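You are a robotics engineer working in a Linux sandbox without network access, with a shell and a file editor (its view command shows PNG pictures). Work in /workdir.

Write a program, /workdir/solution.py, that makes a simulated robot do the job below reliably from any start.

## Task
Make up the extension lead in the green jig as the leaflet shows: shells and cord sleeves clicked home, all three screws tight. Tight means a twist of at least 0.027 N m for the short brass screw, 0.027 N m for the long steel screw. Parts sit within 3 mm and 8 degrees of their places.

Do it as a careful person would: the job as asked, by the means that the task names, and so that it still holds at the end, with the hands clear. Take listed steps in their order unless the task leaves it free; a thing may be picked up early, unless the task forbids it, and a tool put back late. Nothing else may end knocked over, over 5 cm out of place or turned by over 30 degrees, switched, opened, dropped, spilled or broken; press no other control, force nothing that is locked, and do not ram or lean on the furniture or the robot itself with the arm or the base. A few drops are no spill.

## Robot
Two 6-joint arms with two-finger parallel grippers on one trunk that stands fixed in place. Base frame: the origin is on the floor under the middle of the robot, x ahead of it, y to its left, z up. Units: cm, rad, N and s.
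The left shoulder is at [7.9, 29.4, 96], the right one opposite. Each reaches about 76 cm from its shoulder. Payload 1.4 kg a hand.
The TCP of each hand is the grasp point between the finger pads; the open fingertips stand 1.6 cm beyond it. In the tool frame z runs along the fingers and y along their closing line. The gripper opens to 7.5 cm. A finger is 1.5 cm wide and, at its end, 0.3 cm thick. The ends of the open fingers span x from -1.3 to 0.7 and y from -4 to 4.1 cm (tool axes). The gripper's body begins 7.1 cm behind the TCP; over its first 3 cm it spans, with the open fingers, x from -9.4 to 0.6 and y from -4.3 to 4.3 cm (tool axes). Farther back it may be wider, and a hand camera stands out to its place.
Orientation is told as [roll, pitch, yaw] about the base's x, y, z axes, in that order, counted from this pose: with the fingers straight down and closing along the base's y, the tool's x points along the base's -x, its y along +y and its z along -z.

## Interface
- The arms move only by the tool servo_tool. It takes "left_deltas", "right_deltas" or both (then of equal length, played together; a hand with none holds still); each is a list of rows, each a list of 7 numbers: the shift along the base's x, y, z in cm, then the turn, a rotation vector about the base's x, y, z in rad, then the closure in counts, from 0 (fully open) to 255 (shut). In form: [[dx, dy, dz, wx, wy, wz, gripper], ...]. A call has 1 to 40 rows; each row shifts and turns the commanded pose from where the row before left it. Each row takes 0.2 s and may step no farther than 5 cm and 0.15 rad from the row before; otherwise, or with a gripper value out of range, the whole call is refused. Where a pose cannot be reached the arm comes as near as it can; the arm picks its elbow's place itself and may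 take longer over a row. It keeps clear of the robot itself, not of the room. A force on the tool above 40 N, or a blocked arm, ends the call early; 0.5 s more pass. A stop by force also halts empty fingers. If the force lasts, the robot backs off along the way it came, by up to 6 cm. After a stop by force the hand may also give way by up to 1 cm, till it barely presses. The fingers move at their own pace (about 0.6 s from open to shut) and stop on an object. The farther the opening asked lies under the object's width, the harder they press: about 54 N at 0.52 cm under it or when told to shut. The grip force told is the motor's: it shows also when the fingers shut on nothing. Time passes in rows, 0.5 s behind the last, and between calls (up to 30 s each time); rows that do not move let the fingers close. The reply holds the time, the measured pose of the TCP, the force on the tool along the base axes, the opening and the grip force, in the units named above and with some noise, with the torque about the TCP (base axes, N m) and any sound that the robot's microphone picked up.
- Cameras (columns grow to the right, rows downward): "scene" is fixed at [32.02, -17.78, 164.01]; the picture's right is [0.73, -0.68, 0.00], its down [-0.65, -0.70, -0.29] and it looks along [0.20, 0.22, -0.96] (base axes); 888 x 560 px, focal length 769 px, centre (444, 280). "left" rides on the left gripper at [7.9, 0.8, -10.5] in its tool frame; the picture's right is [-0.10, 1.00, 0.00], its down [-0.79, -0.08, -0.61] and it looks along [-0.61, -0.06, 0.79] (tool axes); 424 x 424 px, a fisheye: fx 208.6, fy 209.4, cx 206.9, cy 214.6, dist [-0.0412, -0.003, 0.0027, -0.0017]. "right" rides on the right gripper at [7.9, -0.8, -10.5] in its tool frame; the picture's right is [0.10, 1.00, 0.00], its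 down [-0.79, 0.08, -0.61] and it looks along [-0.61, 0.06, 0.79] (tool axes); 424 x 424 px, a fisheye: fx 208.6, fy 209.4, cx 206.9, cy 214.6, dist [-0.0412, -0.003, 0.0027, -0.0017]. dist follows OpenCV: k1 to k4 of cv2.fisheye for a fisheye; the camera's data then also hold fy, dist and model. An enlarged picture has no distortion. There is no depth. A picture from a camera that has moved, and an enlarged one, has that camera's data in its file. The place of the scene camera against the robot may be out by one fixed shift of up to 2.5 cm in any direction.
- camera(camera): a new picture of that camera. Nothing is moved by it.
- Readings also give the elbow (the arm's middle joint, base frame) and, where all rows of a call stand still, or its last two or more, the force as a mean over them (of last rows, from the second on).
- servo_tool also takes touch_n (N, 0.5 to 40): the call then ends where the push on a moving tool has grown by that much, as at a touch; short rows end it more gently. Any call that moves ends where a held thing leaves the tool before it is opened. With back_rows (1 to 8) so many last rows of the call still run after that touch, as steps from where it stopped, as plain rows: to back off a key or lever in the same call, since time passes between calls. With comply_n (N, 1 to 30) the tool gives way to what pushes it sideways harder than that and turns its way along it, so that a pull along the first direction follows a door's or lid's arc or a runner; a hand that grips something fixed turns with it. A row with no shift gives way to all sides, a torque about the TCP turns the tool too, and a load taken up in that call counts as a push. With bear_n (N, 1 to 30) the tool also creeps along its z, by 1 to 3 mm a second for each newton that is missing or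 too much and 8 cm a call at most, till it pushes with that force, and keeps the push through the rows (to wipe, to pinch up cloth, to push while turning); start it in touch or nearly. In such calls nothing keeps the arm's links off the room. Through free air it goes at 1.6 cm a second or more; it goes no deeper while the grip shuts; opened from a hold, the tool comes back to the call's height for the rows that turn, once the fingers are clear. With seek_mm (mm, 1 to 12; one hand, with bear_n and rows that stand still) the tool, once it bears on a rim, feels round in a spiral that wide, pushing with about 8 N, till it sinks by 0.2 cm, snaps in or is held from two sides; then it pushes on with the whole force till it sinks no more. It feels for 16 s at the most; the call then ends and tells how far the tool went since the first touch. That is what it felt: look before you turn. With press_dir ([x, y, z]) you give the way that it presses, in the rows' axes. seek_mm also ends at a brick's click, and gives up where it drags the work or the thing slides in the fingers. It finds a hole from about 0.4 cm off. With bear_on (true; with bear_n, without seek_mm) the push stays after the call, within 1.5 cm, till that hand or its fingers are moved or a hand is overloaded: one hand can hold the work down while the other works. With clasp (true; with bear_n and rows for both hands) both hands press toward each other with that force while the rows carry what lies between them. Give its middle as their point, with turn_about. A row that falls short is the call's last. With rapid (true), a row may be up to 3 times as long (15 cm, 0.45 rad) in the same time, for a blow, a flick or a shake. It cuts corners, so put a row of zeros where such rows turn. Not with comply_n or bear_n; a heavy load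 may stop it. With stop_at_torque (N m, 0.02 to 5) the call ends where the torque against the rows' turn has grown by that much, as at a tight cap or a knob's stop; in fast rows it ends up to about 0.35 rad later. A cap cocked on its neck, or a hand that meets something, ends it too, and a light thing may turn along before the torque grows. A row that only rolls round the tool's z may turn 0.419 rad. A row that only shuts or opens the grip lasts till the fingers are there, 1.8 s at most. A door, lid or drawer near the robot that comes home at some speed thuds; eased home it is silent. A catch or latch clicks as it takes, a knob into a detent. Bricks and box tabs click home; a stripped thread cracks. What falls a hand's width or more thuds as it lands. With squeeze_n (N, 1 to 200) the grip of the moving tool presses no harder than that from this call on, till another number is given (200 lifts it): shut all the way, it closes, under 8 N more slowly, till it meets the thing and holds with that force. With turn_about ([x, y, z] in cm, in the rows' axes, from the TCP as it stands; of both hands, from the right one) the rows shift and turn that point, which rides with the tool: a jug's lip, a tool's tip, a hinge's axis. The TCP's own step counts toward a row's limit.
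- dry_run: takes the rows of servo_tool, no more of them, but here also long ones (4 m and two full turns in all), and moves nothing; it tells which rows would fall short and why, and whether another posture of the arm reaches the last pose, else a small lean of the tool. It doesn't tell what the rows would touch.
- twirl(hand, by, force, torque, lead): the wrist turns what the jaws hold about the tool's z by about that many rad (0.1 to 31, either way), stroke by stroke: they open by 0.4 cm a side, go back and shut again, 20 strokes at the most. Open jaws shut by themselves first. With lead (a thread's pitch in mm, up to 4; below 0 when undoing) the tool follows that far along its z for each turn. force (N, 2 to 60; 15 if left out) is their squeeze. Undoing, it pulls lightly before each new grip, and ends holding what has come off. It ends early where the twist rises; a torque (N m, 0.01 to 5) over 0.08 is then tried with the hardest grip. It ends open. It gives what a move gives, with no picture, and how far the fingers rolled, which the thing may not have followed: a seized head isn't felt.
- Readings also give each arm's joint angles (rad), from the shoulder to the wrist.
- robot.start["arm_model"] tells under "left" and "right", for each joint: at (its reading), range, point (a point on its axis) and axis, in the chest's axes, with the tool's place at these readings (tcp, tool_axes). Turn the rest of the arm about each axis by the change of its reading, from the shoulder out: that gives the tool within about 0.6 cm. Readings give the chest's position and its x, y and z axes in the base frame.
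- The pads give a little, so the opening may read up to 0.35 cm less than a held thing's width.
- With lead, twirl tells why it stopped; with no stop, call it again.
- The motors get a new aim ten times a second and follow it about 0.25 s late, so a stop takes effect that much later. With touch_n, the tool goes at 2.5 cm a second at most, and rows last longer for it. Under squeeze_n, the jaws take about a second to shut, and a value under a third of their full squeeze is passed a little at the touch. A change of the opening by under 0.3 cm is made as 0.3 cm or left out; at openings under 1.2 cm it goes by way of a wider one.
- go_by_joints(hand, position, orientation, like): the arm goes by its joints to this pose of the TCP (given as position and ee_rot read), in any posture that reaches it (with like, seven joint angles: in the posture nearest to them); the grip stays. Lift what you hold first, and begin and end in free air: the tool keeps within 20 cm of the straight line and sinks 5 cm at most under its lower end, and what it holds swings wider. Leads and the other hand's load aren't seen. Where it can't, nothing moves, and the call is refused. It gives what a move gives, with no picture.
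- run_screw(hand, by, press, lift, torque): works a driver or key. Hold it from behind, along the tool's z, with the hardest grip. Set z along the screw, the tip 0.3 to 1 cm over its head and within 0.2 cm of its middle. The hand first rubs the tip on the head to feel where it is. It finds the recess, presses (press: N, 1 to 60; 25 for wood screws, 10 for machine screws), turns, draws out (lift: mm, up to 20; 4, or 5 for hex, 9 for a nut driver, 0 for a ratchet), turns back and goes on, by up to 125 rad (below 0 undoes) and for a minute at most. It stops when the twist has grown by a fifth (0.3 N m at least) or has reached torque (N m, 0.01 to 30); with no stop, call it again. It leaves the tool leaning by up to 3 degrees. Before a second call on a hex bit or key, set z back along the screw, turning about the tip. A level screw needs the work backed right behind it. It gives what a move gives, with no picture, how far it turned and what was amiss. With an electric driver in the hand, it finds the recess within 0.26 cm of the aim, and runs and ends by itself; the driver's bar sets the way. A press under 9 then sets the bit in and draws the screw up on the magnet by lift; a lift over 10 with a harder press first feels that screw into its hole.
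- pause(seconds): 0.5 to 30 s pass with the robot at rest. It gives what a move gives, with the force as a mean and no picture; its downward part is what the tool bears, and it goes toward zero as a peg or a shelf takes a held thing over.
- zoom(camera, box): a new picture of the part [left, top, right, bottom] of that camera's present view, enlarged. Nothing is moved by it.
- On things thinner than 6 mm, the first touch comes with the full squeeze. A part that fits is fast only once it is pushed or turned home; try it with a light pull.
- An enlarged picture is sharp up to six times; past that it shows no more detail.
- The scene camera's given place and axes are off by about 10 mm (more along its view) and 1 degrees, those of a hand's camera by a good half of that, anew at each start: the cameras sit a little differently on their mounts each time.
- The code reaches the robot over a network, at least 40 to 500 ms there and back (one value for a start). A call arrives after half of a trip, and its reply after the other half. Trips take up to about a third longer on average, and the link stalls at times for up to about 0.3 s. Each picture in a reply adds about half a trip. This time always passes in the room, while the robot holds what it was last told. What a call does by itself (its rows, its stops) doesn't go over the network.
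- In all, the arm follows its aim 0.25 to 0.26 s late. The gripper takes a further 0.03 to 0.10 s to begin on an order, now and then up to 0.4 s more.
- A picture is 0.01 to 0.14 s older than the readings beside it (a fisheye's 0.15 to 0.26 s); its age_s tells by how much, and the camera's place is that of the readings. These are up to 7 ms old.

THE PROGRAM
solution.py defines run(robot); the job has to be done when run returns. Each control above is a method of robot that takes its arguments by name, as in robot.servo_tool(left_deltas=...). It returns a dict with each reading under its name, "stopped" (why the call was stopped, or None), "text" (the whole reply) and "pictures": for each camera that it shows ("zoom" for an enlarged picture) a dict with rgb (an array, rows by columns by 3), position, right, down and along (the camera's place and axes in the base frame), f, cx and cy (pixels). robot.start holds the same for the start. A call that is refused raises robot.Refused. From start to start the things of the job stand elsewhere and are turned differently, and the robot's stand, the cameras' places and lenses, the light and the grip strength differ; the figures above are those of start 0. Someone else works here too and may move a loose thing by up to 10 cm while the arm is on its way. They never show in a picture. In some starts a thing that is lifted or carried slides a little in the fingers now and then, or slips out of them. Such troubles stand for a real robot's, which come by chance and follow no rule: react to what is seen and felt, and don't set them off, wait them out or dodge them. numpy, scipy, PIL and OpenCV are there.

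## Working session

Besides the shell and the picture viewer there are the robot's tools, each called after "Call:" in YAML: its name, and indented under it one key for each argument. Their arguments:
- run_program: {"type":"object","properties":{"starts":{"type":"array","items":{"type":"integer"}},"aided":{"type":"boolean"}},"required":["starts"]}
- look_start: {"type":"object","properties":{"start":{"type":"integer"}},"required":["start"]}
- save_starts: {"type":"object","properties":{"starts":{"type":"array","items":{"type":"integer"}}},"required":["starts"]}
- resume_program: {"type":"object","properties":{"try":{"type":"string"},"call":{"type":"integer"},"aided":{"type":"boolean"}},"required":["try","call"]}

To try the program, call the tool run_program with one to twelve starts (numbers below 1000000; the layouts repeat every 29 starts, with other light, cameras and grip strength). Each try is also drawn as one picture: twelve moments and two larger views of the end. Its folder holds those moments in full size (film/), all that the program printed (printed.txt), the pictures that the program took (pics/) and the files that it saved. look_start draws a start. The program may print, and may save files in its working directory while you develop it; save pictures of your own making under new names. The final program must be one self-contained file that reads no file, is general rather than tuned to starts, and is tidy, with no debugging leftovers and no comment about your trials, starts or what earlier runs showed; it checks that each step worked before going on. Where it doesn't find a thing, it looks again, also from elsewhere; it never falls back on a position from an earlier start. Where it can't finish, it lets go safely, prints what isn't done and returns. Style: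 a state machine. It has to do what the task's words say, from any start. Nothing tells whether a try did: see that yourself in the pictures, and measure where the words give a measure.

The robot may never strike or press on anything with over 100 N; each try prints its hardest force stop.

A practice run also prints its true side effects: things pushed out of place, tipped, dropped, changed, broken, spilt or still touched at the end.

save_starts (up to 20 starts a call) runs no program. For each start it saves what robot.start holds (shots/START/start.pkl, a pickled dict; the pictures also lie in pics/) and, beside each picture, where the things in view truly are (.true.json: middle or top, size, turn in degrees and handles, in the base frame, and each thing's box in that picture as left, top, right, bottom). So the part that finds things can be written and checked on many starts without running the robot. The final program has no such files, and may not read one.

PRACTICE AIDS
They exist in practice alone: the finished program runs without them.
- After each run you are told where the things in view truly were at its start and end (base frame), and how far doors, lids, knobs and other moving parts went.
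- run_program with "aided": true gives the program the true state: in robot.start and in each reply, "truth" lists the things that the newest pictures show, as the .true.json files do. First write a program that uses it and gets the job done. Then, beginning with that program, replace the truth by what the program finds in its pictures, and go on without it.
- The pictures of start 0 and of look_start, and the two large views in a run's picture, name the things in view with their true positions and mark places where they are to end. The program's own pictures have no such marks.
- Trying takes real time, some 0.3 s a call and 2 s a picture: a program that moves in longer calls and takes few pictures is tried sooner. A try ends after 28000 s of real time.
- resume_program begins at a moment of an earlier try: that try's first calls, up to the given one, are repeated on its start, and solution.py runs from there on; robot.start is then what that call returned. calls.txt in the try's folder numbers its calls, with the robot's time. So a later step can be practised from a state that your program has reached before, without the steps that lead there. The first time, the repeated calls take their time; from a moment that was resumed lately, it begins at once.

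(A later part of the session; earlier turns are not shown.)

```bash
cd /workdir; python3 - <<'EOF'
import pickle,json,numpy as np
names=set()
for s in range(20):
    d=pickle.load(open(f'shots/{s}/start.pkl','rb'))
    th={}
    for c in('scene','left','right'):
        for t in json.load(open(f'shots/{s}/pics/000_{c}.true.json'))['things']: th[t['name']]=t
    names|=set(th)
    j=th['white lower shell']['centre']
    p=d['pictures']['scene']
    if s>10: print(s,np.round(np.array(j)-[7,11.5,0],1),d['left_position'],d['right_position'],'cam',p['position'],np.round(p['along'],2),p['f'])
print(d.keys())
print(names)
EOF
cat > kin.py <<'EOF'
import numpy as np, pickle
from scipy.spatial.transform import Rotation as Rot
from scipy.optimize import least_squares
d=pickle.load(open('/workdir/shots/0/start.pkl','rb'))
AM=d['arm_model']
R0=np.diag([-1.,1,-1])
def rpy(r,p,y): return Rot.from_euler('xyz',[r,p,y]).as_matrix()@R0
def fk(side,q):
    m=AM[side]; R=np.eye(3); t=np.zeros(3)
    for i in range(7):
        a=np.array(m['axis'][i]); n=np.linalg.norm(a)
        if n<.5: continue
        Ri=Rot.from_rotvec(a/n*(q[i]-m['at'][i])).as_matrix(); p=np.array(m['point'][i])
        t=t+R@(p-Ri@p); R=R@Ri
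    return R@np.array(m['tcp'])+t+[0,0,96], R@np.array(m['tool_axes']).T
IDX=[0,1,3,4,5,6]
def ik(side,p,R,q0=None):
    m=AM[side]; rg=np.array(m['range'])[IDX]
    q0=np.array(m['at'] if q0 is None else q0)
    def f(x):
        q=np.zeros(7); q[IDX]=x; pp,RR=fk(side,q)
        return np.r_[pp-p,30*Rot.from_matrix(RR@R.T).as_rotvec()]
    s=least_squares(f,np.clip(q0[IDX],rg[:,0]+1e-3,rg[:,1]-1e-3),bounds=(rg[:,0],rg[:,1]))
    q=np.zeros(7); q[IDX]=s.x
    return q,np.linalg.norm(s.fun)
if __name__=='__main__':
    print(fk('left',[0.363, 1.169, 0.0, 0.417, 1.536, 1.574, 0.361]))
    for s in('left','right'):
        print(np.round(fk(s,[0,0,0,np.pi/2,np.pi/2,np.pi/2,0])[0],3))
        m=AM[s]
EOF
python3 kin.py
```

```text
11 [ 53.8 -17.   74. ] [35.57, 49.02, 94.97] [28.74, -17.06, 99.38] cam [ 25.51 -67.82 133.98] [ 0.29  0.72 -0.63] 769.3
12 [ 53.8 -12.   74. ] [36.31, 15.99, 94.93] [32.3, -8.82, 94.9] cam [  2.81  71.25 102.98] [ 0.55 -0.81 -0.23] 769.3
13 [ 53.8 -12.   74. ] [31.47, 11.17, 94.95] [31.21, -11.76, 98.85] cam [ 27.85  -8.13 167.01] [ 0.26  0.07 -0.96] 769.3
14 [ 53.8 -17.   74. ] [27.52, 44.56, 100.35] [35.04, -18.29, 94.92] cam [ 13.19 -14.56 207.34] [ 0.22  0.14 -0.96] 769.3
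15 [ 43.8 -17.   74. ] [36.38, 47.03, 94.93] [29.09, -16.36, 99.51] cam [ 22.   -66.63 141.45] [ 0.2   0.68 -0.7 ] 769.3
16 [53.8  3.  74. ] [36.07, 23.38, 94.83] [27.16, -2.49, 94.98] cam [ 21.13  82.33 136.44] [ 0.2  -0.74 -0.64] 740.5
17 [53.8 -2.  74. ] [34.03, 19.93, 97.73] [26.89, -4.89, 98.3] cam [ 19.01  81.38 114.62] [ 0.27 -0.89 -0.36] 733.6
18 [ 48.8 -12.   74. ] [30.87, 13.08, 101.19] [36.28, -21.58, 94.9] cam [  2.68  64.62 116.56] [ 0.49 -0.75 -0.45] 769.3
19 [ 48.8 -12.   74. ] [33.04, 52.1, 94.9] [30.66, -13.57, 101.57] cam [ 12.14  22.66 173.17] [ 0.34 -0.28 -0.9 ] 769.3
dict_keys(['stopped', 'text', 'time_s', 'left_position', 'left_ee_rot', 'left_ft_force', 'left_torque', 'left_grip_width', 'left_grip_force', 'left_joint angles', 'left_elbow', 'right_position', 'right_ee_rot', 'right_ft_force', 'right_torque', 'right_grip_width', 'right_grip_force', 'right_joint angles', 'right_elbow', 'chest position', 'chest axes', 'pictures', 'arm_model'])
{'short brass screw', 'lead work board', 'extension lead leaflet', 'insulating tape roll', 'orange tester screwdriver', 'short grey cord', 'brass prong', 'white upper shell', 'steel pliers', 'long steel screw', 'black cord sleeve', 'white cord sleeve', 'green jig', 'extension cord', 'yellow flat screwdriver', 'brass contact rail', 'black screwdriver', 'cream lower shell', 'pliers handle', 'cream upper shell', 'white lower shell'}
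(array([49.62667742, 11.8264014 , 87.84314935]), array([[-0.99981682,  0.00189851,  0.01934242],
       [ 0.00190889,  0.99999863, -0.00394522],
       [-0.01935192, -0.00391056, -0.99981892]]))
[ 28.098  30.005 104.365]
[ 28.096 -29.997 104.37 ]
```

Call:
save_starts:
  starts: [29,30,31,32,33,34,45,58,59,74]

```text
shots/29: start.pkl, pics/000_scene.true.json, pics/000_right.true.json, pics/000_left.true.json
shots/30: start.pkl, pics/000_scene.true.json, pics/000_right.true.json, pics/000_left.true.json
shots/31: start.pkl, pics/000_scene.true.json, pics/000_right.true.json, pics/000_left.true.json
shots/32: start.pkl, pics/000_scene.true.json, pics/000_right.true.json, pics/000_left.true.json
shots/33: start.pkl, pics/000_scene.true.json, pics/000_right.true.json, pics/000_left.true.json
shots/34: start.pkl, pics/000_scene.true.json, pics/000_right.true.json, pics/000_left.true.json
shots/45: start.pkl, pics/000_scene.true.json, pics/000_right.true.json, pics/000_left.true.json
shots/58: start.pkl, pics/000_scene.true.json, pics/000_right.true.json, pics/000_left.true.json
shots/59: start.pkl, pics/000_scene.true.json, pics/000_right.true.json, pics/000_left.true.json
shots/74: start.pkl, pics/000_scene.true.json, pics/000_right.true.json, pics/000_left.true.json
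```

```bash
cd /workdir; python3 - <<'EOF'
import pickle,json,numpy as np
for s in (0,29,58,1,30,59,16,45,74):
    d=pickle.load(open(f'shots/{s}/start.pkl','rb'))
    th=json.load(open(f'shots/{s}/pics/000_scene.true.json'))['things']
    p=d['pictures']['scene']
    print(s,'cam',p['position'],np.round(p['along'],2),p['f'],d['left_position'])
    print('   ',[(t['name'].split()[-1],t['centre'][:2],t.get('tilt')) for t in th if t['name'].split()[-1] in('prong','rail','screw','jig')])
from kin import *
np.set_printoptions(precision=3,suppress=True,linewidth=150)
# canonical geometry
for s in ('left','right'):
    m=AM[s]
    q=np.array(m['at']); 
    P=np.array(m['point']);A=np.array(m['axis'])
    print(s,np.linalg.norm(P[3]-P[1]),np.linalg.norm(P[4]-P[3]))
    # zero pose
    R=np.eye(3); t=np.zeros(3); q1=[0,0,0,np.pi/2,np.pi/2,np.pi/2,0]
    for i in range(7):
        a=A[i]; n=np.linalg.norm(a)
        if n<.5: continue
        print(i,R@P[i]+t,R@a)
        Ri=Rot.from_rotvec(a/n*(q1[i]-m['at'][i])).as_matrix(); p=P[i]
        t=t+R@(p-Ri@p); R=R@Ri
    print(fk(s,q1))
EOF
```

```text
0 cam [ 32.02 -17.78 164.01] [ 0.2   0.22 -0.96] 769.3 [34.57, 19.3, 94.92]
    [('prong', [51.5, 6.3], 9), ('rail', [49.3, 27.2], 90), ('prong', [46.6, 7.3], 9), ('rail', [48.4, 12.8], 0), ('screw', [55.1, 21.5], 84), ('screw', [42.3, 21.3], 85), ('jig', [53.8, -7.0], 0)]
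29 cam [ 22.76 -42.14 149.47] [ 0.38  0.42 -0.82] 769.3 [28.85, 16.75, 102.29]
    [('prong', [51.5, 6.3], 9), ('rail', [49.3, 27.2], 90), ('prong', [46.6, 7.3], 9), ('rail', [48.4, 12.8], 0), ('screw', [55.1, 21.5], 84), ('jig', [53.8, -7.0], 0)]
58 cam [ 16.21  47.06 146.95] [ 0.3  -0.58 -0.76] 681.4 [28.7, 17.0, 98.85]
    [('rail', [49.3, 27.2], 90), ('prong', [46.6, 7.3], 9), ('rail', [48.4, 12.8], 0), ('screw', [53.0, 20.8], 82), ('screw', [55.1, 21.5], 84), ('screw', [42.3, 21.3], 85), ('jig', [53.8, -7.0], 0)]
1 cam [ 30.34   4.42 167.71] [ 0.19 -0.   -0.98] 769.3 [30.85, 24.64, 100.83]
    [('prong', [49.4, 12.2], 9), ('rail', [48.8, 18.5], 0), ('prong', [45.7, 12.9], 9), ('rail', [54.1, 24.3], 0), ('screw', [48.8, 24.6], 82), ('screw', [46.1, 32.0], 85), ('jig', [53.8, -2.0], 0)]
30 cam [ 31.06 -55.93 130.91] [ 0.24  0.77 -0.59] 757.3 [37.5, 23.89, 94.89]
    [('prong', [49.4, 12.2], 9), ('rail', [48.8, 18.5], 0), ('prong', [45.7, 12.9], 9), ('rail', [54.1, 24.3], 0), ('jig', [53.8, -2.0], 0)]
59 cam [ 14.26 -22.23 155.09] [ 0.45  0.36 -0.82] 769.3 [30.99, 24.74, 99.17]
    [('prong', [49.4, 12.2], 9), ('rail', [48.8, 18.5], 0), ('prong', [45.7, 12.9], 9), ('rail', [54.1, 24.3], 0), ('screw', [50.0, 36.2], 84), ('screw', [46.2, 32.0], 84), ('jig', [53.8, -2.0], 0)]
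16 cam [ 21.13  82.33 136.44] [ 0.2  -0.74 -0.64] 740.5 [36.07, 23.38, 94.83]
    [('prong', [41.6, 7.1], 9), ('rail', [50.5, 41.3], 0), ('prong', [49.8, 17.5], 9), ('rail', [50.3, 28.7], 0), ('screw', [57.2, 37.9], 82), ('screw', [48.5, 47.1], 84), ('screw', [50.7, 25.2], 84), ('jig', [53.8, 3.0], 0)]
45 cam [  5.17  78.81 130.82] [ 0.39 -0.72 -0.57] 769.3 [31.35, 23.87, 101.11]
    [('prong', [41.6, 7.1], 9), ('rail', [50.5, 41.3], 0), ('prong', [49.8, 17.6], 9), ('rail', [50.3, 28.7], 0), ('screw', [57.2, 37.9], 82), ('screw', [48.5, 47.1], 84), ('screw', [50.7, 25.2], 84), ('jig', [53.8, 3.0], 0)]
74 cam [-15.29  74.17 105.87] [ 0.76 -0.6  -0.25] 769.3 [31.17, 24.13, 100.79]
    [('prong', [41.6, 7.1], 9), ('rail', [50.5, 41.3], 0), ('prong', [49.8, 17.5], 9), ('rail', [50.3, 28.7], 0), ('screw', [57.2, 37.9], 82), ('screw', [48.5, 47.1], 84), ('jig', [53.8, 3.0], 0)]
left 26.3954427884815 25.2301684496953
0 [ 6.   30.   -4.09] [ 0.  0. -1.]
1 [ 8.002 29.994  0.   ] [0. 1. 0.]
3 [ 7.996 29.999 26.395] [0. 1. 0.]
4 [32.502 29.998 32.4  ] [0. 1. 0.]
5 [36.452 30.005 25.002] [ 1. -0. -0.]
6 [32.504 30.    21.47 ] [0. 0. 1.]
(array([ 28.098,  30.005, 104.365]), array([[-1., -0., -0.],
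       [-0.,  1., -0.],
       [ 0., -0., -1.]]))
right 26.400981042377953 25.227011317236922
0 [  6.   -30.    -4.09] [0. 0. 1.]
1 [  7.998 -29.993   0.   ] [-0.  1.  0.]
3 [  8.001 -29.996  26.401] [-0.  1.  0.]
4 [ 32.503 -29.995  32.405] [-0.  1.  0.]
5 [ 36.45  -30.003  25.005] [-1. -0.  0.]
6 [ 32.494 -30.003  21.475] [-0. -0. -1.]
(array([ 28.096, -29.997, 104.37 ]), array([[-1., -0., -0.],
       [-0.,  1., -0.],
       [ 0., -0., -1.]]))
```

```bash
cd /workdir
cat > solution.py <<'EOF'
import numpy as np, time, os, sys
from PIL import Image
def run(robot):
    L=open('log.txt','w')
    def P(*a): print(*a,file=L,flush=True)
    def sv(d,**k):
        r=robot.servo_tool(right_deltas=d,**k)
        P(r['right_position'], r['right_ee_rot'], r['right_ft_force'], r['right_joint angles'], r['stopped'])
        return r
    r=sv([[0.5,-0.25,-1.5,0,0,0,0]]*8)
    for i in range(5): r=sv([[0,0,0,0,0,0,0]]*2)
    for ax in range(3):
        for sg in (1,-1):
            P('axis',ax,sg)
            for i in range(10):
                d=[0]*7; d[ax]=0.1*sg
                sv([d,[0]*7])
    P('big')
    for ax in range(3):
        for sg in (1,-1,-1,1):
            d=[0]*7; d[ax]=1*sg
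            sv([d]*3+[[0]*7])
    for i in range(3): r=sv([[0,0,0,0,0,0,0]]*10)
    # push jig: fingers shut, beside the jig's -y edge
    p=np.array(r['right_position']); t=np.array([42.,-27.5,80])
    sv([list((t-p)/8)+[0,0,0,255]]*8)
    r=sv([[0,0,-0.3,0,0,0,255]]*30,touch_n=5); P(r['text'])
    sv([[0,0,0.3,0,0,0,255]]*3)
    r=sv([[0,0.2,0,0,0,0,255]]*30,touch_n=15); P(r['text'])
    r=robot.camera(camera='scene'); P([t for t in r['truth'] if 'jig' in t['name']])
    sv([[0,-0.2,0,0,0,0,255]]*5)
    sv([[0,0,2,0,0,0,255]]*5)
EOF
```

```text
(no output)
```

Call:
run_program:
  starts: [3]
  aided: true

```text
start 3: the program ran to its end; ended at 117 s after 88 calls; force stops 0; side effects: none; picture: runs/006_start3/film.png
truly, at the start (base frame, cm): brass prong middle [37.3, -1.7, 73.3], turned 66.0 degrees; brass contact rail middle [34.1, 21.4, 72.5], turned 55.0 degrees; brass prong middle [32.1, 1.3, 72.2], turned 105.0 degrees; brass contact rail middle [45.5, 12.0, 73.5], turned -78.0 degrees; white lower shell middle [50.8, -5.5, 74.0], turned -90.0 degrees; cream lower shell middle [51.0, 3.5, 74.0], turned -90.0 degrees; white upper shell middle [44.6, -5.5, 74.0], turned -90.0 degrees; cream upper shell middle [44.3, 3.5, 73.6], turned -90.0 degrees; white cord sleeve middle [47.0, -31.1, 74.0], turned -90.0 degrees; black cord sleeve middle [41.2, -31.6, 74.0], turned -90.0 degrees; long steel screw middle [40.4, 1.7, 73.2], turned -164.0 degrees; green jig middle [43.8, -17.0, 74.4], turned -90.0 degrees; lead work board middle [43.8, -20.0, 74.6], turned -90.0 degrees; yellow flat screwdriver middle [50.1, 11.8, 79.7], turned -90.0 degrees; short grey cord middle [43.8, -44.6, 73.3]; extension lead leaflet middle [67.5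, -20.8, 84.4], turned -90.0 degrees
truly, at the end (base frame, cm): brass prong middle [37.3, -1.7, 73.3], turned 66.0 degrees; brass contact rail middle [34.1, 21.4, 72.5], turned 55.0 degrees; brass prong middle [32.1, 1.3, 72.2], turned 105.0 degrees; brass contact rail middle [45.5, 12.0, 73.5], turned -78.0 degrees; white lower shell middle [50.8, -5.5, 74.0], turned -90.0 degrees; cream lower shell middle [51.0, 3.5, 74.0], turned -90.0 degrees; white upper shell middle [44.6, -5.5, 74.0], turned -90.0 degrees; cream upper shell middle [44.3, 3.5, 73.6], turned -90.0 degrees; white cord sleeve middle [47.0, -31.1, 74.0], turned -90.0 degrees; black cord sleeve middle [41.2, -31.6, 74.0], turned -90.0 degrees; long steel screw middle [40.5, 1.6, 73.2], turned -93.0 degrees; green jig middle [43.8, -16.7, 74.4], turned -91.0 degrees; lead work board middle [43.8, -20.0, 74.6], turned -90.0 degrees; yellow flat screwdriver middle [50.1, 11.8, 79.7], turned -90.0 degrees; short grey cord middle [43.8, -44.6, 73.3]; extension lead leaflet middle [67.5, -20.8, 84.4], turned -90.0 degrees
```

```bash
cd /workdir; cat runs/005*/log.txt | grep -v '^left\|^chest'
```

```text
cat: 'runs/005*/log.txt': No such file or directory
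```

```bash
cd /workdir; cat runs/006*/log.txt | grep -v '^left\|^chest'
```

```text
[38.48, -21.05, 83.11] [0.007, -0.003, -0.002] [0.1, 0.2, 0.8] [0.236, 0.534, 0.0, 1.754, 0.85, 1.566, 0.239] None
[38.47, -21.05, 83.13] [0.005, -0.004, -0.002] [0.7, -0.3, 0.8] [0.236, 0.532, 0.0, 1.754, 0.85, 1.566, 0.239] None
[38.47, -21.05, 83.12] [0.005, -0.004, -0.002] [0.1, 0.3, -0.4] [0.236, 0.532, 0.0, 1.754, 0.85, 1.566, 0.239] None
[38.46, -21.05, 83.12] [0.005, -0.004, -0.002] [0.4, 0.0, 0.6] [0.236, 0.532, 0.0, 1.754, 0.85, 1.566, 0.239] None
[38.46, -21.05, 83.12] [0.005, -0.004, -0.002] [0.3, -0.1, 0.2] [0.236, 0.532, 0.0, 1.754, 0.85, 1.566, 0.239] None
[38.46, -21.05, 83.11] [0.005, -0.004, -0.002] [0.1, 0.2, -0.1] [0.236, 0.532, 0.0, 1.756, 0.85, 1.566, 0.239] None
axis 0 1
[38.41, -21.07, 83.03] [0.005, 0.0, -0.002] [-0.4, 0.5, 0.2] [0.236, 0.536, 0.0, 1.754, 0.85, 1.566, 0.237] None
[38.57, -21.06, 83.0] [0.005, 0.0, -0.002] [-0.8, 0.5, 0.5] [0.234, 0.541, 0.0, 1.749, 0.85, 1.566, 0.237] None
[38.71, -21.1, 82.98] [0.005, -0.002, -0.002] [-1.4, -0.6, -0.1] [0.234, 0.543, 0.0, 1.744, 0.85, 1.566, 0.236] None
[38.84, -21.08, 82.95] [0.005, -0.003, -0.003] [-1.2, -0.5, 0.3] [0.232, 0.548, 0.0, 1.738, 0.852, 1.566, 0.236] None
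[38.94, -20.93, 82.95] [0.005, -0.004, 0.0] [1.2, -0.6, -1.2] [0.236, 0.553, 0.0, 1.73, 0.855, 1.566, 0.236] None
[39.05, -21.03, 82.96] [0.007, -0.004, -0.003] [-1.4, -0.7, -0.4] [0.232, 0.553, 0.0, 1.728, 0.855, 1.566, 0.234] None
[39.15, -21.16, 83.01] [0.007, -0.004, -0.003] [-1.5, 0.4, -0.3] [0.229, 0.557, 0.0, 1.723, 0.859, 1.566, 0.232] None
[39.27, -21.07, 82.93] [0.005, -0.003, -0.003] [-0.9, -0.3, -0.5] [0.23, 0.562, 0.0, 1.716, 0.86, 1.566, 0.232] None
[39.34, -21.06, 82.93] [0.007, -0.004, -0.004] [-1.2, 0.2, 0.3] [0.23, 0.564, 0.0, 1.712, 0.86, 1.566, 0.232] None
[39.46, -21.16, 82.98] [0.005, -0.004, -0.003] [-1.7, -0.1, -0.9] [0.227, 0.567, 0.0, 1.705, 0.864, 1.566, 0.23] None
axis 0 -1
[39.46, -21.13, 82.97] [0.007, -0.004, -0.001] [-0.3, 0.8, -0.1] [0.227, 0.567, 0.0, 1.707, 0.864, 1.566, 0.23] None
[39.46, -21.13, 82.97] [0.007, -0.004, -0.001] [0.0, 0.5, 0.0] [0.227, 0.567, 0.0, 1.707, 0.864, 1.566, 0.23] None
[39.25, -21.16, 82.88] [0.005, 0.002, -0.001] [0.1, 0.9, 0.2] [0.229, 0.567, 0.0, 1.712, 0.862, 1.566, 0.23] None
[38.96, -21.18, 82.73] [0.003, 0.009, -0.002] [0.6, 0.1, -0.1] [0.229, 0.565, 0.0, 1.721, 0.862, 1.566, 0.23] None
[38.88, -21.24, 82.78] [0.003, 0.009, -0.002] [0.6, 0.9, -0.2] [0.229, 0.562, 0.0, 1.724, 0.862, 1.566, 0.23] None
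[38.86, -21.21, 82.74] [0.003, 0.009, 0.0] [1.1, 0.6, 0.8] [0.23, 0.562, 0.0, 1.726, 0.86, 1.566, 0.23] None
[38.68, -21.18, 82.71] [0.003, 0.009, 0.0] [0.8, -0.1, 0.3] [0.23, 0.557, 0.0, 1.737, 0.857, 1.566, 0.23] None
[38.64, -21.2, 82.74] [0.003, 0.009, 0.0] [1.2, -0.2, 0.4] [0.23, 0.555, 0.0, 1.738, 0.855, 1.566, 0.23] None
[38.45, -21.24, 82.68] [0.003, 0.009, 0.0] [1.0, 0.4, -0.4] [0.23, 0.552, 0.0, 1.749, 0.85, 1.566, 0.23] None
[38.45, -21.25, 82.73] [0.003, 0.009, 0.0] [3.0, 0.6, 0.0] [0.23, 0.55, 0.0, 1.749, 0.852, 1.566, 0.23] None
axis 1 1
[38.45, -21.17, 82.7] [0.003, 0.009, 0.0] [0.8, -0.5, 0.1] [0.234, 0.55, 0.0, 1.749, 0.85, 1.566, 0.234] None
[38.44, -21.17, 82.7] [0.003, 0.009, 0.0] [0.8, 0.0, -0.6] [0.234, 0.55, 0.0, 1.749, 0.85, 1.566, 0.234] None
[38.41, -20.99, 82.69] [0.003, 0.009, 0.0] [1.0, -0.3, -0.7] [0.237, 0.55, 0.0, 1.749, 0.852, 1.566, 0.237] None
[38.41, -20.97, 82.69] [0.004, 0.009, 0.002] [0.7, -0.7, -0.1] [0.239, 0.55, 0.0, 1.749, 0.85, 1.566, 0.237] None
[38.36, -20.8, 82.69] [0.004, 0.009, 0.002] [-0.2, 0.4, -0.9] [0.243, 0.55, 0.0, 1.749, 0.85, 1.566, 0.241] None
[38.33, -20.69, 82.72] [0.004, 0.009, 0.002] [0.0, -0.3, -0.6] [0.246, 0.55, 0.0, 1.749, 0.852, 1.566, 0.244] None
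[38.32, -20.58, 82.69] [0.004, 0.009, 0.002] [0.4, 0.0, -0.2] [0.25, 0.55, 0.0, 1.749, 0.852, 1.566, 0.248] None
[38.28, -20.48, 82.71] [0.004, 0.009, 0.002] [-1.3, -0.3, -0.7] [0.251, 0.55, 0.0, 1.747, 0.852, 1.566, 0.25] None
[38.43, -20.37, 82.75] [0.005, 0.004, 0.002] [0.3, 0.2, 0.4] [0.253, 0.55, 0.0, 1.745, 0.85, 1.566, 0.251] None
[38.48, -20.3, 82.82] [0.005, 0.002, 0.002] [0.0, 0.9, 0.5] [0.255, 0.55, 0.0, 1.742, 0.85, 1.566, 0.255] None
axis 1 -1
[38.48, -20.32, 82.83] [0.005, 0.002, 0.002] [-1.4, -0.1, 0.2] [0.255, 0.55, 0.0, 1.742, 0.85, 1.566, 0.253] None
[38.55, -20.37, 82.82] [0.005, 0.0, -0.002] [2.3, 1.0, 0.0] [0.251, 0.55, 0.0, 1.742, 0.85, 1.566, 0.253] None
[38.53, -20.38, 82.8] [0.005, 0.002, -0.002] [0.4, 0.1, -0.6] [0.251, 0.55, 0.0, 1.742, 0.85, 1.566, 0.253] None
[38.54, -20.42, 82.8] [0.005, 0.002, -0.002] [0.4, 0.6, -1.4] [0.25, 0.55, 0.0, 1.742, 0.85, 1.566, 0.253] None
[38.56, -20.57, 82.82] [0.005, 0.002, -0.003] [0.8, 0.3, -0.2] [0.248, 0.55, 0.0, 1.742, 0.85, 1.566, 0.25] None
[38.56, -20.57, 82.82] [0.005, 0.002, -0.003] [0.7, 0.6, -0.1] [0.248, 0.55, 0.0, 1.742, 0.85, 1.566, 0.25] None
[38.59, -20.69, 82.81] [0.005, 0.002, -0.002] [1.3, 1.1, 1.2] [0.244, 0.55, 0.0, 1.742, 0.85, 1.566, 0.246] None
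[38.52, -20.78, 82.78] [0.006, 0.004, -0.002] [0.9, 1.3, 0.2] [0.243, 0.55, 0.0, 1.745, 0.85, 1.566, 0.244] None
[38.42, -20.92, 82.77] [0.004, 0.005, -0.002] [0.9, 1.1, -1.3] [0.239, 0.546, 0.0, 1.749, 0.85, 1.566, 0.241] None
[38.45, -21.04, 82.72] [0.003, 0.007, -0.002] [0.6, 1.4, 1.7] [0.236, 0.548, 0.0, 1.751, 0.848, 1.566, 0.239] None
axis 2 1
[38.43, -21.04, 82.75] [0.003, 0.007, -0.002] [0.7, 1.5, -0.1] [0.236, 0.546, 0.0, 1.751, 0.85, 1.566, 0.239] None
[38.44, -21.04, 82.77] [0.003, 0.005, -0.003] [0.6, 0.3, -0.2] [0.236, 0.546, 0.0, 1.751, 0.85, 1.566, 0.239] None
[38.44, -21.01, 82.8] [0.003, 0.007, -0.002] [0.2, 0.4, -0.6] [0.237, 0.546, 0.0, 1.751, 0.85, 1.566, 0.239] None
[38.4, -21.0, 82.93] [0.003, 0.005, -0.002] [1.2, 0.3, -0.6] [0.237, 0.543, 0.0, 1.751, 0.853, 1.566, 0.239] None
[38.32, -21.07, 82.96] [0.003, 0.009, -0.002] [0.2, 0.2, -0.1] [0.236, 0.541, 0.0, 1.751, 0.857, 1.566, 0.237] None
[38.37, -21.05, 83.16] [0.003, 0.009, -0.002] [-0.1, -0.1, -0.4] [0.236, 0.539, 0.0, 1.745, 0.864, 1.566, 0.237] None
[38.38, -21.07, 83.28] [0.003, 0.007, -0.002] [-2.4, -0.2, -0.7] [0.236, 0.538, 0.0, 1.744, 0.867, 1.566, 0.237] None
[38.34, -21.09, 83.32] [0.003, 0.007, -0.002] [0.0, -0.4, 0.5] [0.236, 0.536, 0.0, 1.745, 0.869, 1.566, 0.237] None
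[38.41, -21.04, 83.51] [0.003, 0.005, -0.002] [0.3, -0.1, 0.4] [0.236, 0.532, 0.0, 1.74, 0.874, 1.566, 0.237] None
[38.4, -21.14, 83.56] [0.004, 0.007, -0.002] [1.0, 0.3, 0.2] [0.234, 0.532, 0.0, 1.738, 0.876, 1.566, 0.236] None
axis 2 -1
[38.37, -21.11, 83.57] [0.004, 0.007, -0.002] [0.8, -0.6, 0.2] [0.234, 0.532, 0.0, 1.738, 0.878, 1.566, 0.237] None
[38.38, -21.09, 83.56] [0.004, 0.007, -0.002] [-0.4, 0.1, 0.3] [0.236, 0.532, 0.0, 1.738, 0.876, 1.566, 0.237] None
[38.39, -21.1, 83.55] [0.004, 0.007, -0.002] [1.0, 0.1, 0.2] [0.236, 0.532, 0.0, 1.738, 0.876, 1.566, 0.237] None
[38.45, -21.09, 83.54] [0.005, 0.004, -0.002] [0.4, -0.3, 0.7] [0.234, 0.532, 0.0, 1.738, 0.873, 1.566, 0.237] None
[38.46, -21.07, 83.47] [0.005, 0.004, -0.002] [0.3, 0.0, 0.2] [0.236, 0.532, 0.0, 1.742, 0.869, 1.566, 0.237] None
[38.49, -21.07, 83.38] [0.005, 0.002, -0.002] [-0.2, 0.1, 0.4] [0.236, 0.532, 0.0, 1.745, 0.864, 1.566, 0.237] None
[38.53, -21.04, 83.37] [0.005, 0.0, -0.002] [0.6, -0.9, 1.0] [0.236, 0.532, 0.0, 1.745, 0.862, 1.566, 0.237] None
[38.52, -21.07, 83.36] [0.005, 0.0, -0.002] [-0.5, -0.3, 0.1] [0.236, 0.532, 0.0, 1.745, 0.862, 1.566, 0.237] None
[38.49, -21.09, 83.26] [0.005, -0.002, -0.002] [-0.1, -0.5, 0.9] [0.234, 0.532, 0.0, 1.749, 0.857, 1.566, 0.237] None
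[38.54, -21.1, 83.21] [0.007, -0.004, -0.002] [0.6, -0.2, 0.9] [0.234, 0.534, 0.0, 1.751, 0.853, 1.566, 0.237] None
big
[41.46, -20.98, 83.1] [0.007, -0.007, -0.004] [-0.7, 0.4, -0.4] [0.22, 0.632, 0.0, 1.593, 0.908, 1.566, 0.223] None
[38.4, -21.25, 82.72] [0.003, 0.009, 0.0] [1.2, 0.4, 0.6] [0.23, 0.546, 0.0, 1.754, 0.85, 1.566, 0.23] None
[35.43, -21.34, 82.77] [0.003, 0.009, 0.002] [1.2, 0.6, -0.1] [0.248, 0.45, 0.0, 1.902, 0.798, 1.566, 0.248] None
[38.68, -21.07, 82.94] [0.007, -0.005, -0.003] [-0.4, -0.6, -0.6] [0.234, 0.539, 0.0, 1.751, 0.843, 1.566, 0.236] None
[38.63, -18.16, 83.05] [0.007, -0.005, 0.002] [-1.3, -0.5, 0.2] [0.307, 0.564, 0.0, 1.707, 0.864, 1.566, 0.305] None
[38.47, -21.09, 82.76] [0.003, 0.011, -0.002] [2.4, 0.9, 0.2] [0.236, 0.552, 0.0, 1.744, 0.855, 1.566, 0.237] None
[38.47, -24.09, 82.78] [0.004, 0.007, -0.003] [1.5, 0.4, 0.4] [0.157, 0.527, 0.0, 1.78, 0.841, 1.566, 0.161] None
[38.52, -21.19, 82.91] [0.007, -0.005, 0.0] [0.9, 0.1, 0.0] [0.232, 0.536, 0.0, 1.759, 0.841, 1.566, 0.232] None
[38.45, -21.24, 85.52] [0.003, 0.007, 0.0] [-0.1, -0.2, -0.2] [0.23, 0.501, 0.0, 1.7, 0.944, 1.566, 0.23] None
[38.59, -21.19, 83.09] [0.005, -0.002, 0.0] [0.5, 0.1, 1.0] [0.232, 0.538, 0.0, 1.749, 0.852, 1.566, 0.232] None
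[38.64, -21.13, 80.11] [0.007, -0.004, 0.0] [0.1, 0.8, -0.3] [0.232, 0.595, 0.0, 1.791, 0.752, 1.566, 0.232] None
[38.44, -21.23, 82.54] [0.003, 0.007, -0.002] [0.0, -0.2, 0.5] [0.23, 0.55, 0.0, 1.756, 0.843, 1.566, 0.232] None
[38.45, -21.23, 82.55] [0.003, 0.007, -0.002] [-0.9, 1.1, -0.3] [0.23, 0.55, 0.0, 1.756, 0.843, 1.566, 0.232] None
[38.46, -21.22, 82.56] [0.003, 0.007, -0.002] [0.1, 1.1, -1.2] [0.23, 0.55, 0.0, 1.754, 0.843, 1.566, 0.232] None
[38.47, -21.22, 82.57] [0.004, 0.005, -0.002] [0.3, 0.3, -0.2] [0.23, 0.55, 0.0, 1.754, 0.843, 1.566, 0.232] None
[41.84, -27.48, 80.44] [0.005, 0.007, -0.005] [-3.7, 1.2, -0.1] [0.059, 0.672, 0.0, 1.646, 0.831, 1.564, 0.065] None
[42.03, -27.45, 74.67] [0.005, 0.0, -0.002] [-0.7, -0.4, -0.3] [0.061, 0.794, 0.0, 1.693, 0.653, 1.566, 0.063] stopped in row 23 (right hand): the force on the tool changed by as much as was asked; the commanded pose now lies on the row's line, as far along as the tool got
time_s: 105.7
right_position: [42.03, -27.45, 74.67]
right_ee_rot: [0.005, 0.0, -0.002]
right_ft_force: [-0.7, -0.4, -0.3]
right_torque: [0.01, 0.01, -0.02]
right_grip_width: 0.0
right_grip_force: 34.1
right_joint angles: [0.061, 0.794, 0.0, 1.693, 0.653, 1.566, 0.063]
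right_elbow: [26.8, -28.71, 114.5]
right joints allow a turn about the tool's z of: [2.094, -2.094]
stopped in row 23 (right hand): the force on the tool changed by as much as was asked; the commanded pose now lies on the row's line, as far along as the tool got
[41.79, -27.46, 75.06] [0.005, 0.005, -0.004] [0.0, -1.1, -0.4] [0.059, 0.782, 0.0, 1.698, 0.667, 1.566, 0.063] None
[41.93, -24.13, 75.53] [-0.079, 0.002, -0.003] [-0.6, -6.0, 1.9] [0.176, 0.794, 0.0, 1.655, 0.709, 1.648, 0.18] None
time_s: 113.7
right_position: [41.93, -24.13, 75.53]
right_ee_rot: [-0.079, 0.002, -0.003]
right_ft_force: [-0.6, -6.0, 1.9]
right_torque: [-0.03, -0.07, -0.02]
right_grip_width: 0.0
right_grip_force: 34.4
right_joint angles: [0.176, 0.794, 0.0, 1.655, 0.709, 1.648, 0.18]
right_elbow: [26.5, -26.41, 114.51]
right joints allow a turn about the tool's z of: [1.92, -2.269]
[{'name': 'green jig', 'centre': [43.8, -16.8, 74.4], 'size': [15.0, 12.4, 2.8], 'yaw': -91.0, 'tilt': 0, 'foot_top_z': [73.0, 75.8]}]
[41.95, -24.2, 75.55] [-0.073, 0.002, -0.005] [0.8, -3.4, 1.6] [0.171, 0.792, 0.0, 1.655, 0.709, 1.642, 0.176] None
[41.86, -22.73, 85.07] [-0.014, 0.002, 0.003] [0.6, -0.8, -1.0] [0.185, 0.616, 0.0, 1.536, 0.993, 1.583, 0.182] None
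```

```bash
cd /workdir
mkdir -p src; cat > src/kin.py <<'EOF'
import numpy as np
from scipy.spatial.transform import Rotation

# ---------------------------------------------------------------- rigid motions


def rot(v):
    """Rotation matrix of a rotation vector."""
    x, y, z = float(v[0]), float(v[1]), float(v[2])
    a = (x * x + y * y + z * z) ** 0.5
    if a < 1e-12:
        return np.eye(3)
    K = np.array([[0, -z, y], [z, 0, -x], [-y, x, 0]]) / a
    return np.eye(3) + np.sin(a) * K + (1 - np.cos(a)) * K @ K


def rotvec(R):
    return Rotation.from_matrix(R).as_rotvec()


def rx(a):
    return rot((a, 0, 0))


def ry(a):
    return rot((0, a, 0))


def rz(a):
    return rot((0, 0, a))


def pose(R=None, p=(0, 0, 0)):
    T = np.eye(4)
    if R is not None:
        T[:3, :3] = R
    T[:3, 3] = p
    return T


def shift(x, y, z):
    return pose(None, (x, y, z))


def inv(T):
    return pose(T[:3, :3].T, -T[:3, :3].T @ T[:3, 3])


def apply(T, points):
    return np.asarray(points, float) @ T[:3, :3].T + T[:3, 3]


def unit(v):
    v = np.asarray(v, float)
    return v / np.linalg.norm(v, axis=-1, keepdims=True)


def wrap(a, period=2 * np.pi):
    return (a + period / 2) % period - period / 2


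# ---------------------------------------------------------------- arm geometry

DOWN = np.diag([-1.0, 1.0, -1.0])
SIDES = {"left": 1.0, "right": -1.0}
UPPER, FORE, FORE_BEND = 26.4, np.hypot(24.5, 6.0), np.arctan2(6.0, 24.5)
WRIST, HAND, TCP_OFFSET = 7.4, 16.635, 4.4
Q_LOW = np.array([-2.5, -1.5, 0.27, -1.536, -1.536, -2.059])
Q_HIGH = np.array([2.5, 2.05, 3.05, 1.536, 1.536, 2.059])


def chain(side, q):
    """TCP pose, and the points and axes of the six joints."""
    base = np.array([6.0, 30.0 * SIDES[side], 96.0])
    R1 = rz(q[0])
    p2 = base + R1[:, 0] * 2.0
    p3 = p2 + R1 @ ry(q[1])[:, 2] * UPPER
    p4 = p3 + R1 @ ry(q[1] + q[2] - FORE_BEND)[:, 2] * FORE
    R4 = R1 @ ry(q[1] + q[2] + q[3] - np.pi)
    p5 = p4 - R4[:, 2] * WRIST
    R5 = R4 @ rx(q[4])
    R6 = R5 @ rz(q[5])
    tcp = p5 - R6[:, 2] * HAND - R6[:, 0] * TCP_OFFSET
    points = np.array([base, p2, p3, p4, p5, p5])
    axes = np.array([[0, 0, 1.0], R1[:, 1], R1[:, 1], R1[:, 1], R4[:, 0], R5[:, 2]])
    return pose(R6 @ DOWN, tcp), points, axes


def forward(side, q):
    return chain(side, q)[0]


def jacobian(side, q, at=None):
    """Motion (cm, rad) of the point `at`, riding on the tool, for each joint."""
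    T, points, axes = chain(side, q)
    at = T[:3, 3] if at is None else at
    return np.vstack([np.cross(axes, at - points).T, axes.T])


def inverse(side, T):
    """Joint angles for a TCP pose (elbow up), or None if it lies out of reach."""
    R6 = T[:3, :3] @ DOWN
    w = T[:3, 3] + R6[:, 2] * HAND + R6[:, 0] * TCP_OFFSET - (6.0, 30.0 * SIDES[side], 96.0)
    q1 = np.arctan2(w[1], w[0])
    M = rz(-q1) @ R6
    q5 = -np.arcsin(np.clip(M[1, 2], -1, 1))
    pitch = np.arctan2(M[0, 2], M[2, 2])
    q6 = np.arctan2(M[1, 0], M[1, 1])
    r = np.hypot(w[0], w[1]) - 2.0 + WRIST * np.sin(pitch)
    h = w[2] + WRIST * np.cos(pitch)
    c = (r * r + h * h - UPPER ** 2 - FORE ** 2) / (2 * UPPER * FORE)
    if abs(c) > 1:
        return None
    bend = np.arccos(c)
    q2 = np.arctan2(r, h) - np.arctan2(FORE * np.sin(bend), UPPER + FORE * c)
    q3 = bend + FORE_BEND
    return np.array([q1, q2, q3, wrap(pitch + np.pi - q2 - q3), q5, q6])


def slack(q):
    """Distance (rad) of a posture from the nearest joint limit."""
    return -9.0 if q is None else float(min((q - Q_LOW).min(), (Q_HIGH - q).min()))


def read_joints(side, reply):
    a, s = reply[side + "_joint angles"], -SIDES[side]
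    return np.array([s * a[0], a[1], a[3], a[4], -s * (a[5] - np.pi / 2), -s * a[6]])


def read_pose(side, reply):
    roll, pitch, yaw = reply[side + "_ee_rot"]
    return pose(rz(yaw) @ ry(pitch) @ rx(roll) @ DOWN, reply[side + "_position"])
EOF
python3 - <<'EOF'
import sys; sys.path.insert(0,'src')
from kin import *
import pickle,glob
np.set_printoptions(precision=4,suppress=True,linewidth=150)
for s in (0,2,5,16):
    d=pickle.load(open(f'shots/{s}/start.pkl','rb'))
    for side in SIDES:
        q=read_joints(side,d); T=read_pose(side,d); F=forward(side,q)
        print(side,F[:3,3]-T[:3,3],rotvec(F[:3,:3]@T[:3,:3].T), inverse(side,T)-q)
r={'right_position':[41.93, -24.13, 75.53],'right_ee_rot':[-0.079, 0.002, -0.003],'right_joint angles':[0.176, 0.794, 0.0, 1.655, 0.709, 1.648, 0.18]}
print(inverse('right',read_pose('right',r))-read_joints('right',r))
EOF
rm kin.py
cat > solution.py <<'EOF'
import sys; sys.path.insert(0,'/workdir/src')
from kin import *
import pickle
def run(robot):
    side='right'
    log=[]
    cmd=read_pose(side,robot.start)
    def go(q,n=1,hold=1,tag=''):
        nonlocal cmd
        q0=inverse(side,cmd); rows=[]
        for i in range(n):
            T=forward(side,q0+(q-q0)*(i+1)/n)
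            rows.append(list(T[:3,3]-cmd[:3,3])+list(rotvec(T[:3,:3]@cmd[:3,:3].T))+[0]); cmd=T
        rows+=[[0]*7]*hold
        r=robot.servo_tool(**{side+'_deltas':rows})
        log.append((tag,q.copy(),{k:v for k,v in r.items() if k.startswith(side) or k in('stopped','time_s')}))
    q=inverse(side,pose(DOWN,(44,-14,80)))
    go(q,10,3,'start')
    for j in range(6):
        st=0.001 if j<3 else 0.002
        for sg,n in ((1,12),(-1,24),(1,12)):
            for i in range(n):
                q[j]+=sg*st; go(q,1,2,'j%d'%j)
    pickle.dump(log,open('log.pkl','wb'))
EOF
```

```text
left [-0.0285 -0.0434  0.0009] [ 0.0005  0.0009 -0.002 ] [ 0.0018 -0.0005  0.0005 -0.001  -0.0002  0.0002]
right [ 0.0371 -0.0061  0.0189] [ 0.0005 -0.0022  0.    ] [ 0.0004  0.0009 -0.0001  0.0014  0.0003 -0.0004]
left [-0.0153  0.0177  0.0025] [-0.0012  0.0006  0.0012] [-0.0012 -0.0014  0.0015 -0.0014  0.0005  0.    ]
right [ 0.0327 -0.0129  0.0336] [ 0.0002 -0.0018 -0.001 ] [0.0005 0.0011 0.0002 0.0002 0.0011 0.0005]
left [ 0.0179  0.0306 -0.0035] [ 0.0012 -0.0014  0.0001] [-0.0003  0.0005 -0.0006  0.0019 -0.0003  0.0002]
right [0.023  0.0448 0.0097] [-0.0007 -0.     -0.    ] [-0.0014 -0.0015  0.0023 -0.001   0.0006  0.0014]
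left [0.0138 0.0091 0.0176] [ 0.0003 -0.0021  0.001 ] [-0.0001  0.0015 -0.0009  0.0014 -0.0007 -0.0009]
right [-0.0131 -0.0292 -0.0426] [-0.0005  0.0004  0.    ] [ 0.0003  0.0004 -0.0024  0.0012  0.     -0.0003]
[-0.0002  0.0004 -0.0018  0.001  -0.0002  0.0007]
```

Call:
run_program:
  starts: [1]

```text
start 1: the program ran to its end; ended at 432 s after 289 calls; force stops 0; side effects: none; picture: runs/007_start1/film.png
truly, at the start (base frame, cm): brass prong middle [49.4, 12.2, 73.3], turned 104.0 degrees; brass contact rail middle [48.8, 18.5, 74.3], turned -90.0 degrees; brass prong middle [45.7, 12.9, 73.3], turned -6.0 degrees; brass contact rail middle [54.1, 24.3, 73.5], turned 20.0 degrees; white lower shell middle [60.8, 9.5, 74.0], turned -90.0 degrees; cream lower shell middle [61.0, 18.5, 74.0], turned -90.0 degrees; white upper shell middle [54.6, 9.5, 74.0], turned -90.0 degrees; cream upper shell middle [57.1, 34.3, 73.1], turned 90.0 degrees; white cord sleeve middle [57.0, -16.1, 74.0], turned -90.0 degrees; black cord sleeve middle [51.2, -16.6, 74.0], turned -90.0 degrees; short brass screw middle [48.8, 24.6, 73.2], turned -109.0 degrees; long steel screw middle [46.1, 32.0, 72.2], turned 13.0 degrees; green jig middle [53.8, -2.0, 74.4], turned -90.0 degrees; yellow flat screwdriver middle [60.1, 26.8, 79.7], turned -90.0 degrees; lead work board middle [53.8, -5.0, 74.6], turned -90.0 degrees; short grey cord middle [53.8, -29.6, 73.3]
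truly, at the end (base frame, cm): brass prong middle [49.4, 12.2, 73.3], turned 104.0 degrees; brass contact rail middle [48.8, 18.5, 74.3], turned -90.0 degrees; brass prong middle [45.7, 12.9, 73.3], turned -6.0 degrees; brass contact rail middle [54.1, 24.3, 73.5], turned 20.0 degrees; white lower shell middle [60.8, 9.5, 74.0], turned -90.0 degrees; cream lower shell middle [61.0, 18.5, 74.0], turned -90.0 degrees; white upper shell middle [54.6, 9.5, 74.0], turned -90.0 degrees; cream upper shell middle [57.1, 34.3, 73.1], turned 90.0 degrees; white cord sleeve middle [57.0, -16.1, 74.0], turned -90.0 degrees; black cord sleeve middle [51.2, -16.6, 74.0], turned -90.0 degrees; short brass screw middle [48.8, 24.6, 73.2], turned -109.0 degrees; long steel screw middle [50.0, 36.2, 72.2], turned -16.0 degrees; long steel screw middle [46.1, 32.0, 72.2], turned 13.0 degrees; lead work board middle [53.8, -5.0, 74.6], turned -90.0 degrees; green jig middle [53.8, -2.0, 74.4], turned -90.0 degrees; short grey cord middle [53.8, -29.6, 73.3]
```

```bash
cd /workdir; python3 -c "import matplotlib" ; cat > plot.py <<'EOF'
import numpy as np, cv2
COL=[(200,0,0),(0,140,0),(0,0,220),(0,150,200),(180,0,180),(90,90,90),(200,150,0)]
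def panel(series,title='',w=440,h=300,line=True):
    im=np.full((h,w,3),255,np.uint8)
    xs=np.concatenate([np.asarray(s[0],float) for s in series]); ys=np.concatenate([np.asarray(s[1],float) for s in series])
    x0,x1,y0,y1=np.nanmin(xs),np.nanmax(xs)+1e-9,np.nanmin(ys),np.nanmax(ys)+1e-9
    f=lambda x,y:(int(50+(x-x0)/(x1-x0)*(w-60)),int(h-20-(y-y0)/(y1-y0)*(h-40)))
    for k in range(5):
        y=y0+(y1-y0)*k/4; cv2.line(im,f(x0,y),f(x1,y),(225,225,225)); cv2.putText(im,'%.3g'%y,(2,f(x0,y)[1]+4),0,.35,(0,0,0),1,cv2.LINE_AA)
        x=x0+(x1-x0)*k/4; cv2.line(im,f(x,y0),f(x,y1),(225,225,225)); cv2.putText(im,'%.3g'%x,(f(x,y0)[0]-14,h-5),0,.35,(0,0,0),1,cv2.LINE_AA)
    for i,s in enumerate(series):
        p=[f(x,y) for x,y in zip(s[0],s[1]) if np.isfinite(x+y)]
        for a,b in zip(p,p[1:]):
            if line: cv2.line(im,a,b,COL[i%7],1,cv2.LINE_AA)
        for a in p: cv2.circle(im,a,2,COL[i%7],-1)
    cv2.putText(im,title,(55,13),0,.45,(0,0,0),1,cv2.LINE_AA)
    return im
def save(panels,fn,cols=3):
    while len(panels)%cols: panels.append(np.full_like(panels[0],255))
    cv2.imwrite(fn,np.vstack([np.hstack(panels[i:i+cols]) for i in range(0,len(panels),cols)]))
EOF
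python3 - <<'EOF'
import sys; sys.path.insert(0,'src')
from kin import *
from plot import *
import pickle
log=pickle.load(open('runs/007_start1/log.pkl','rb'))
side='right'
def est(r):
    q=read_joints(side,r); T=read_pose(side,r)
    F=forward(side,q); J=jacobian(side,q)
    e=np.r_[T[:3,3]-F[:3,3],rotvec(T[:3,:3]@F[:3,:3].T)]
    W=np.diag([1/.012]*3+[1/.0005]*3)
    A=np.vstack([W@J,np.eye(6)/.0005]); b=np.r_[W@e,np.zeros(6)]
    return q+np.linalg.lstsq(A,b,rcond=None)[0]
Q=np.array([est(l[2]) for l in log]); C=np.array([l[1] for l in log])
tau=np.array([ (jacobian(side,q).T@np.r_[np.array(l[2].get('right_mean force',l[2]['right_ft_force']))/100,l[2]['right_torque']]) for q,l in zip(Q,log)])
P=[]
for j in range(6):
    m=[i for i,l in enumerate(log) if l[0]=='j%d'%j]
    P.append(panel([((C[m,j]-C[0,j])*1e3,(Q[m,j]-C[0,j])*1e3)],'j%d meas vs cmd mrad'%j))
P.append(panel([(np.arange(len(Q)),(Q-C)[:,j]*1e3) for j in range(3)],'q-cmd 0..2'))
P.append(panel([(np.arange(len(Q)),(Q-C)[:,j]*1e3) for j in range(3,6)],'q-cmd 3..5'))
P.append(panel([((Q-C)[:,j]*1e3,tau[:,j]) for j in range(6)],'tau vs q-cmd',line=False))
save(P,'pics/a.png')
print([l[2]['stopped'] for l in log if l[2]['stopped']])
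for j in range(6): print(j,np.polyfit((Q-C)[:,j],tau[:,j],1))
EOF
```

```text
[]
0 [ 3.53353958 -0.00475877]
1 [0.39658481 0.02454622]
2 [-6.63107171 -0.00837671]
3 [10.99086822 -0.02199965]
4 [ 0.69396295 -0.00118747]
5 [ 0.19731946 -0.00028888]Traceback (most recent call last):
  File "<string>", line 1, in <module>
    import matplotlib
ModuleNotFoundError: No module named 'matplotlib'
```

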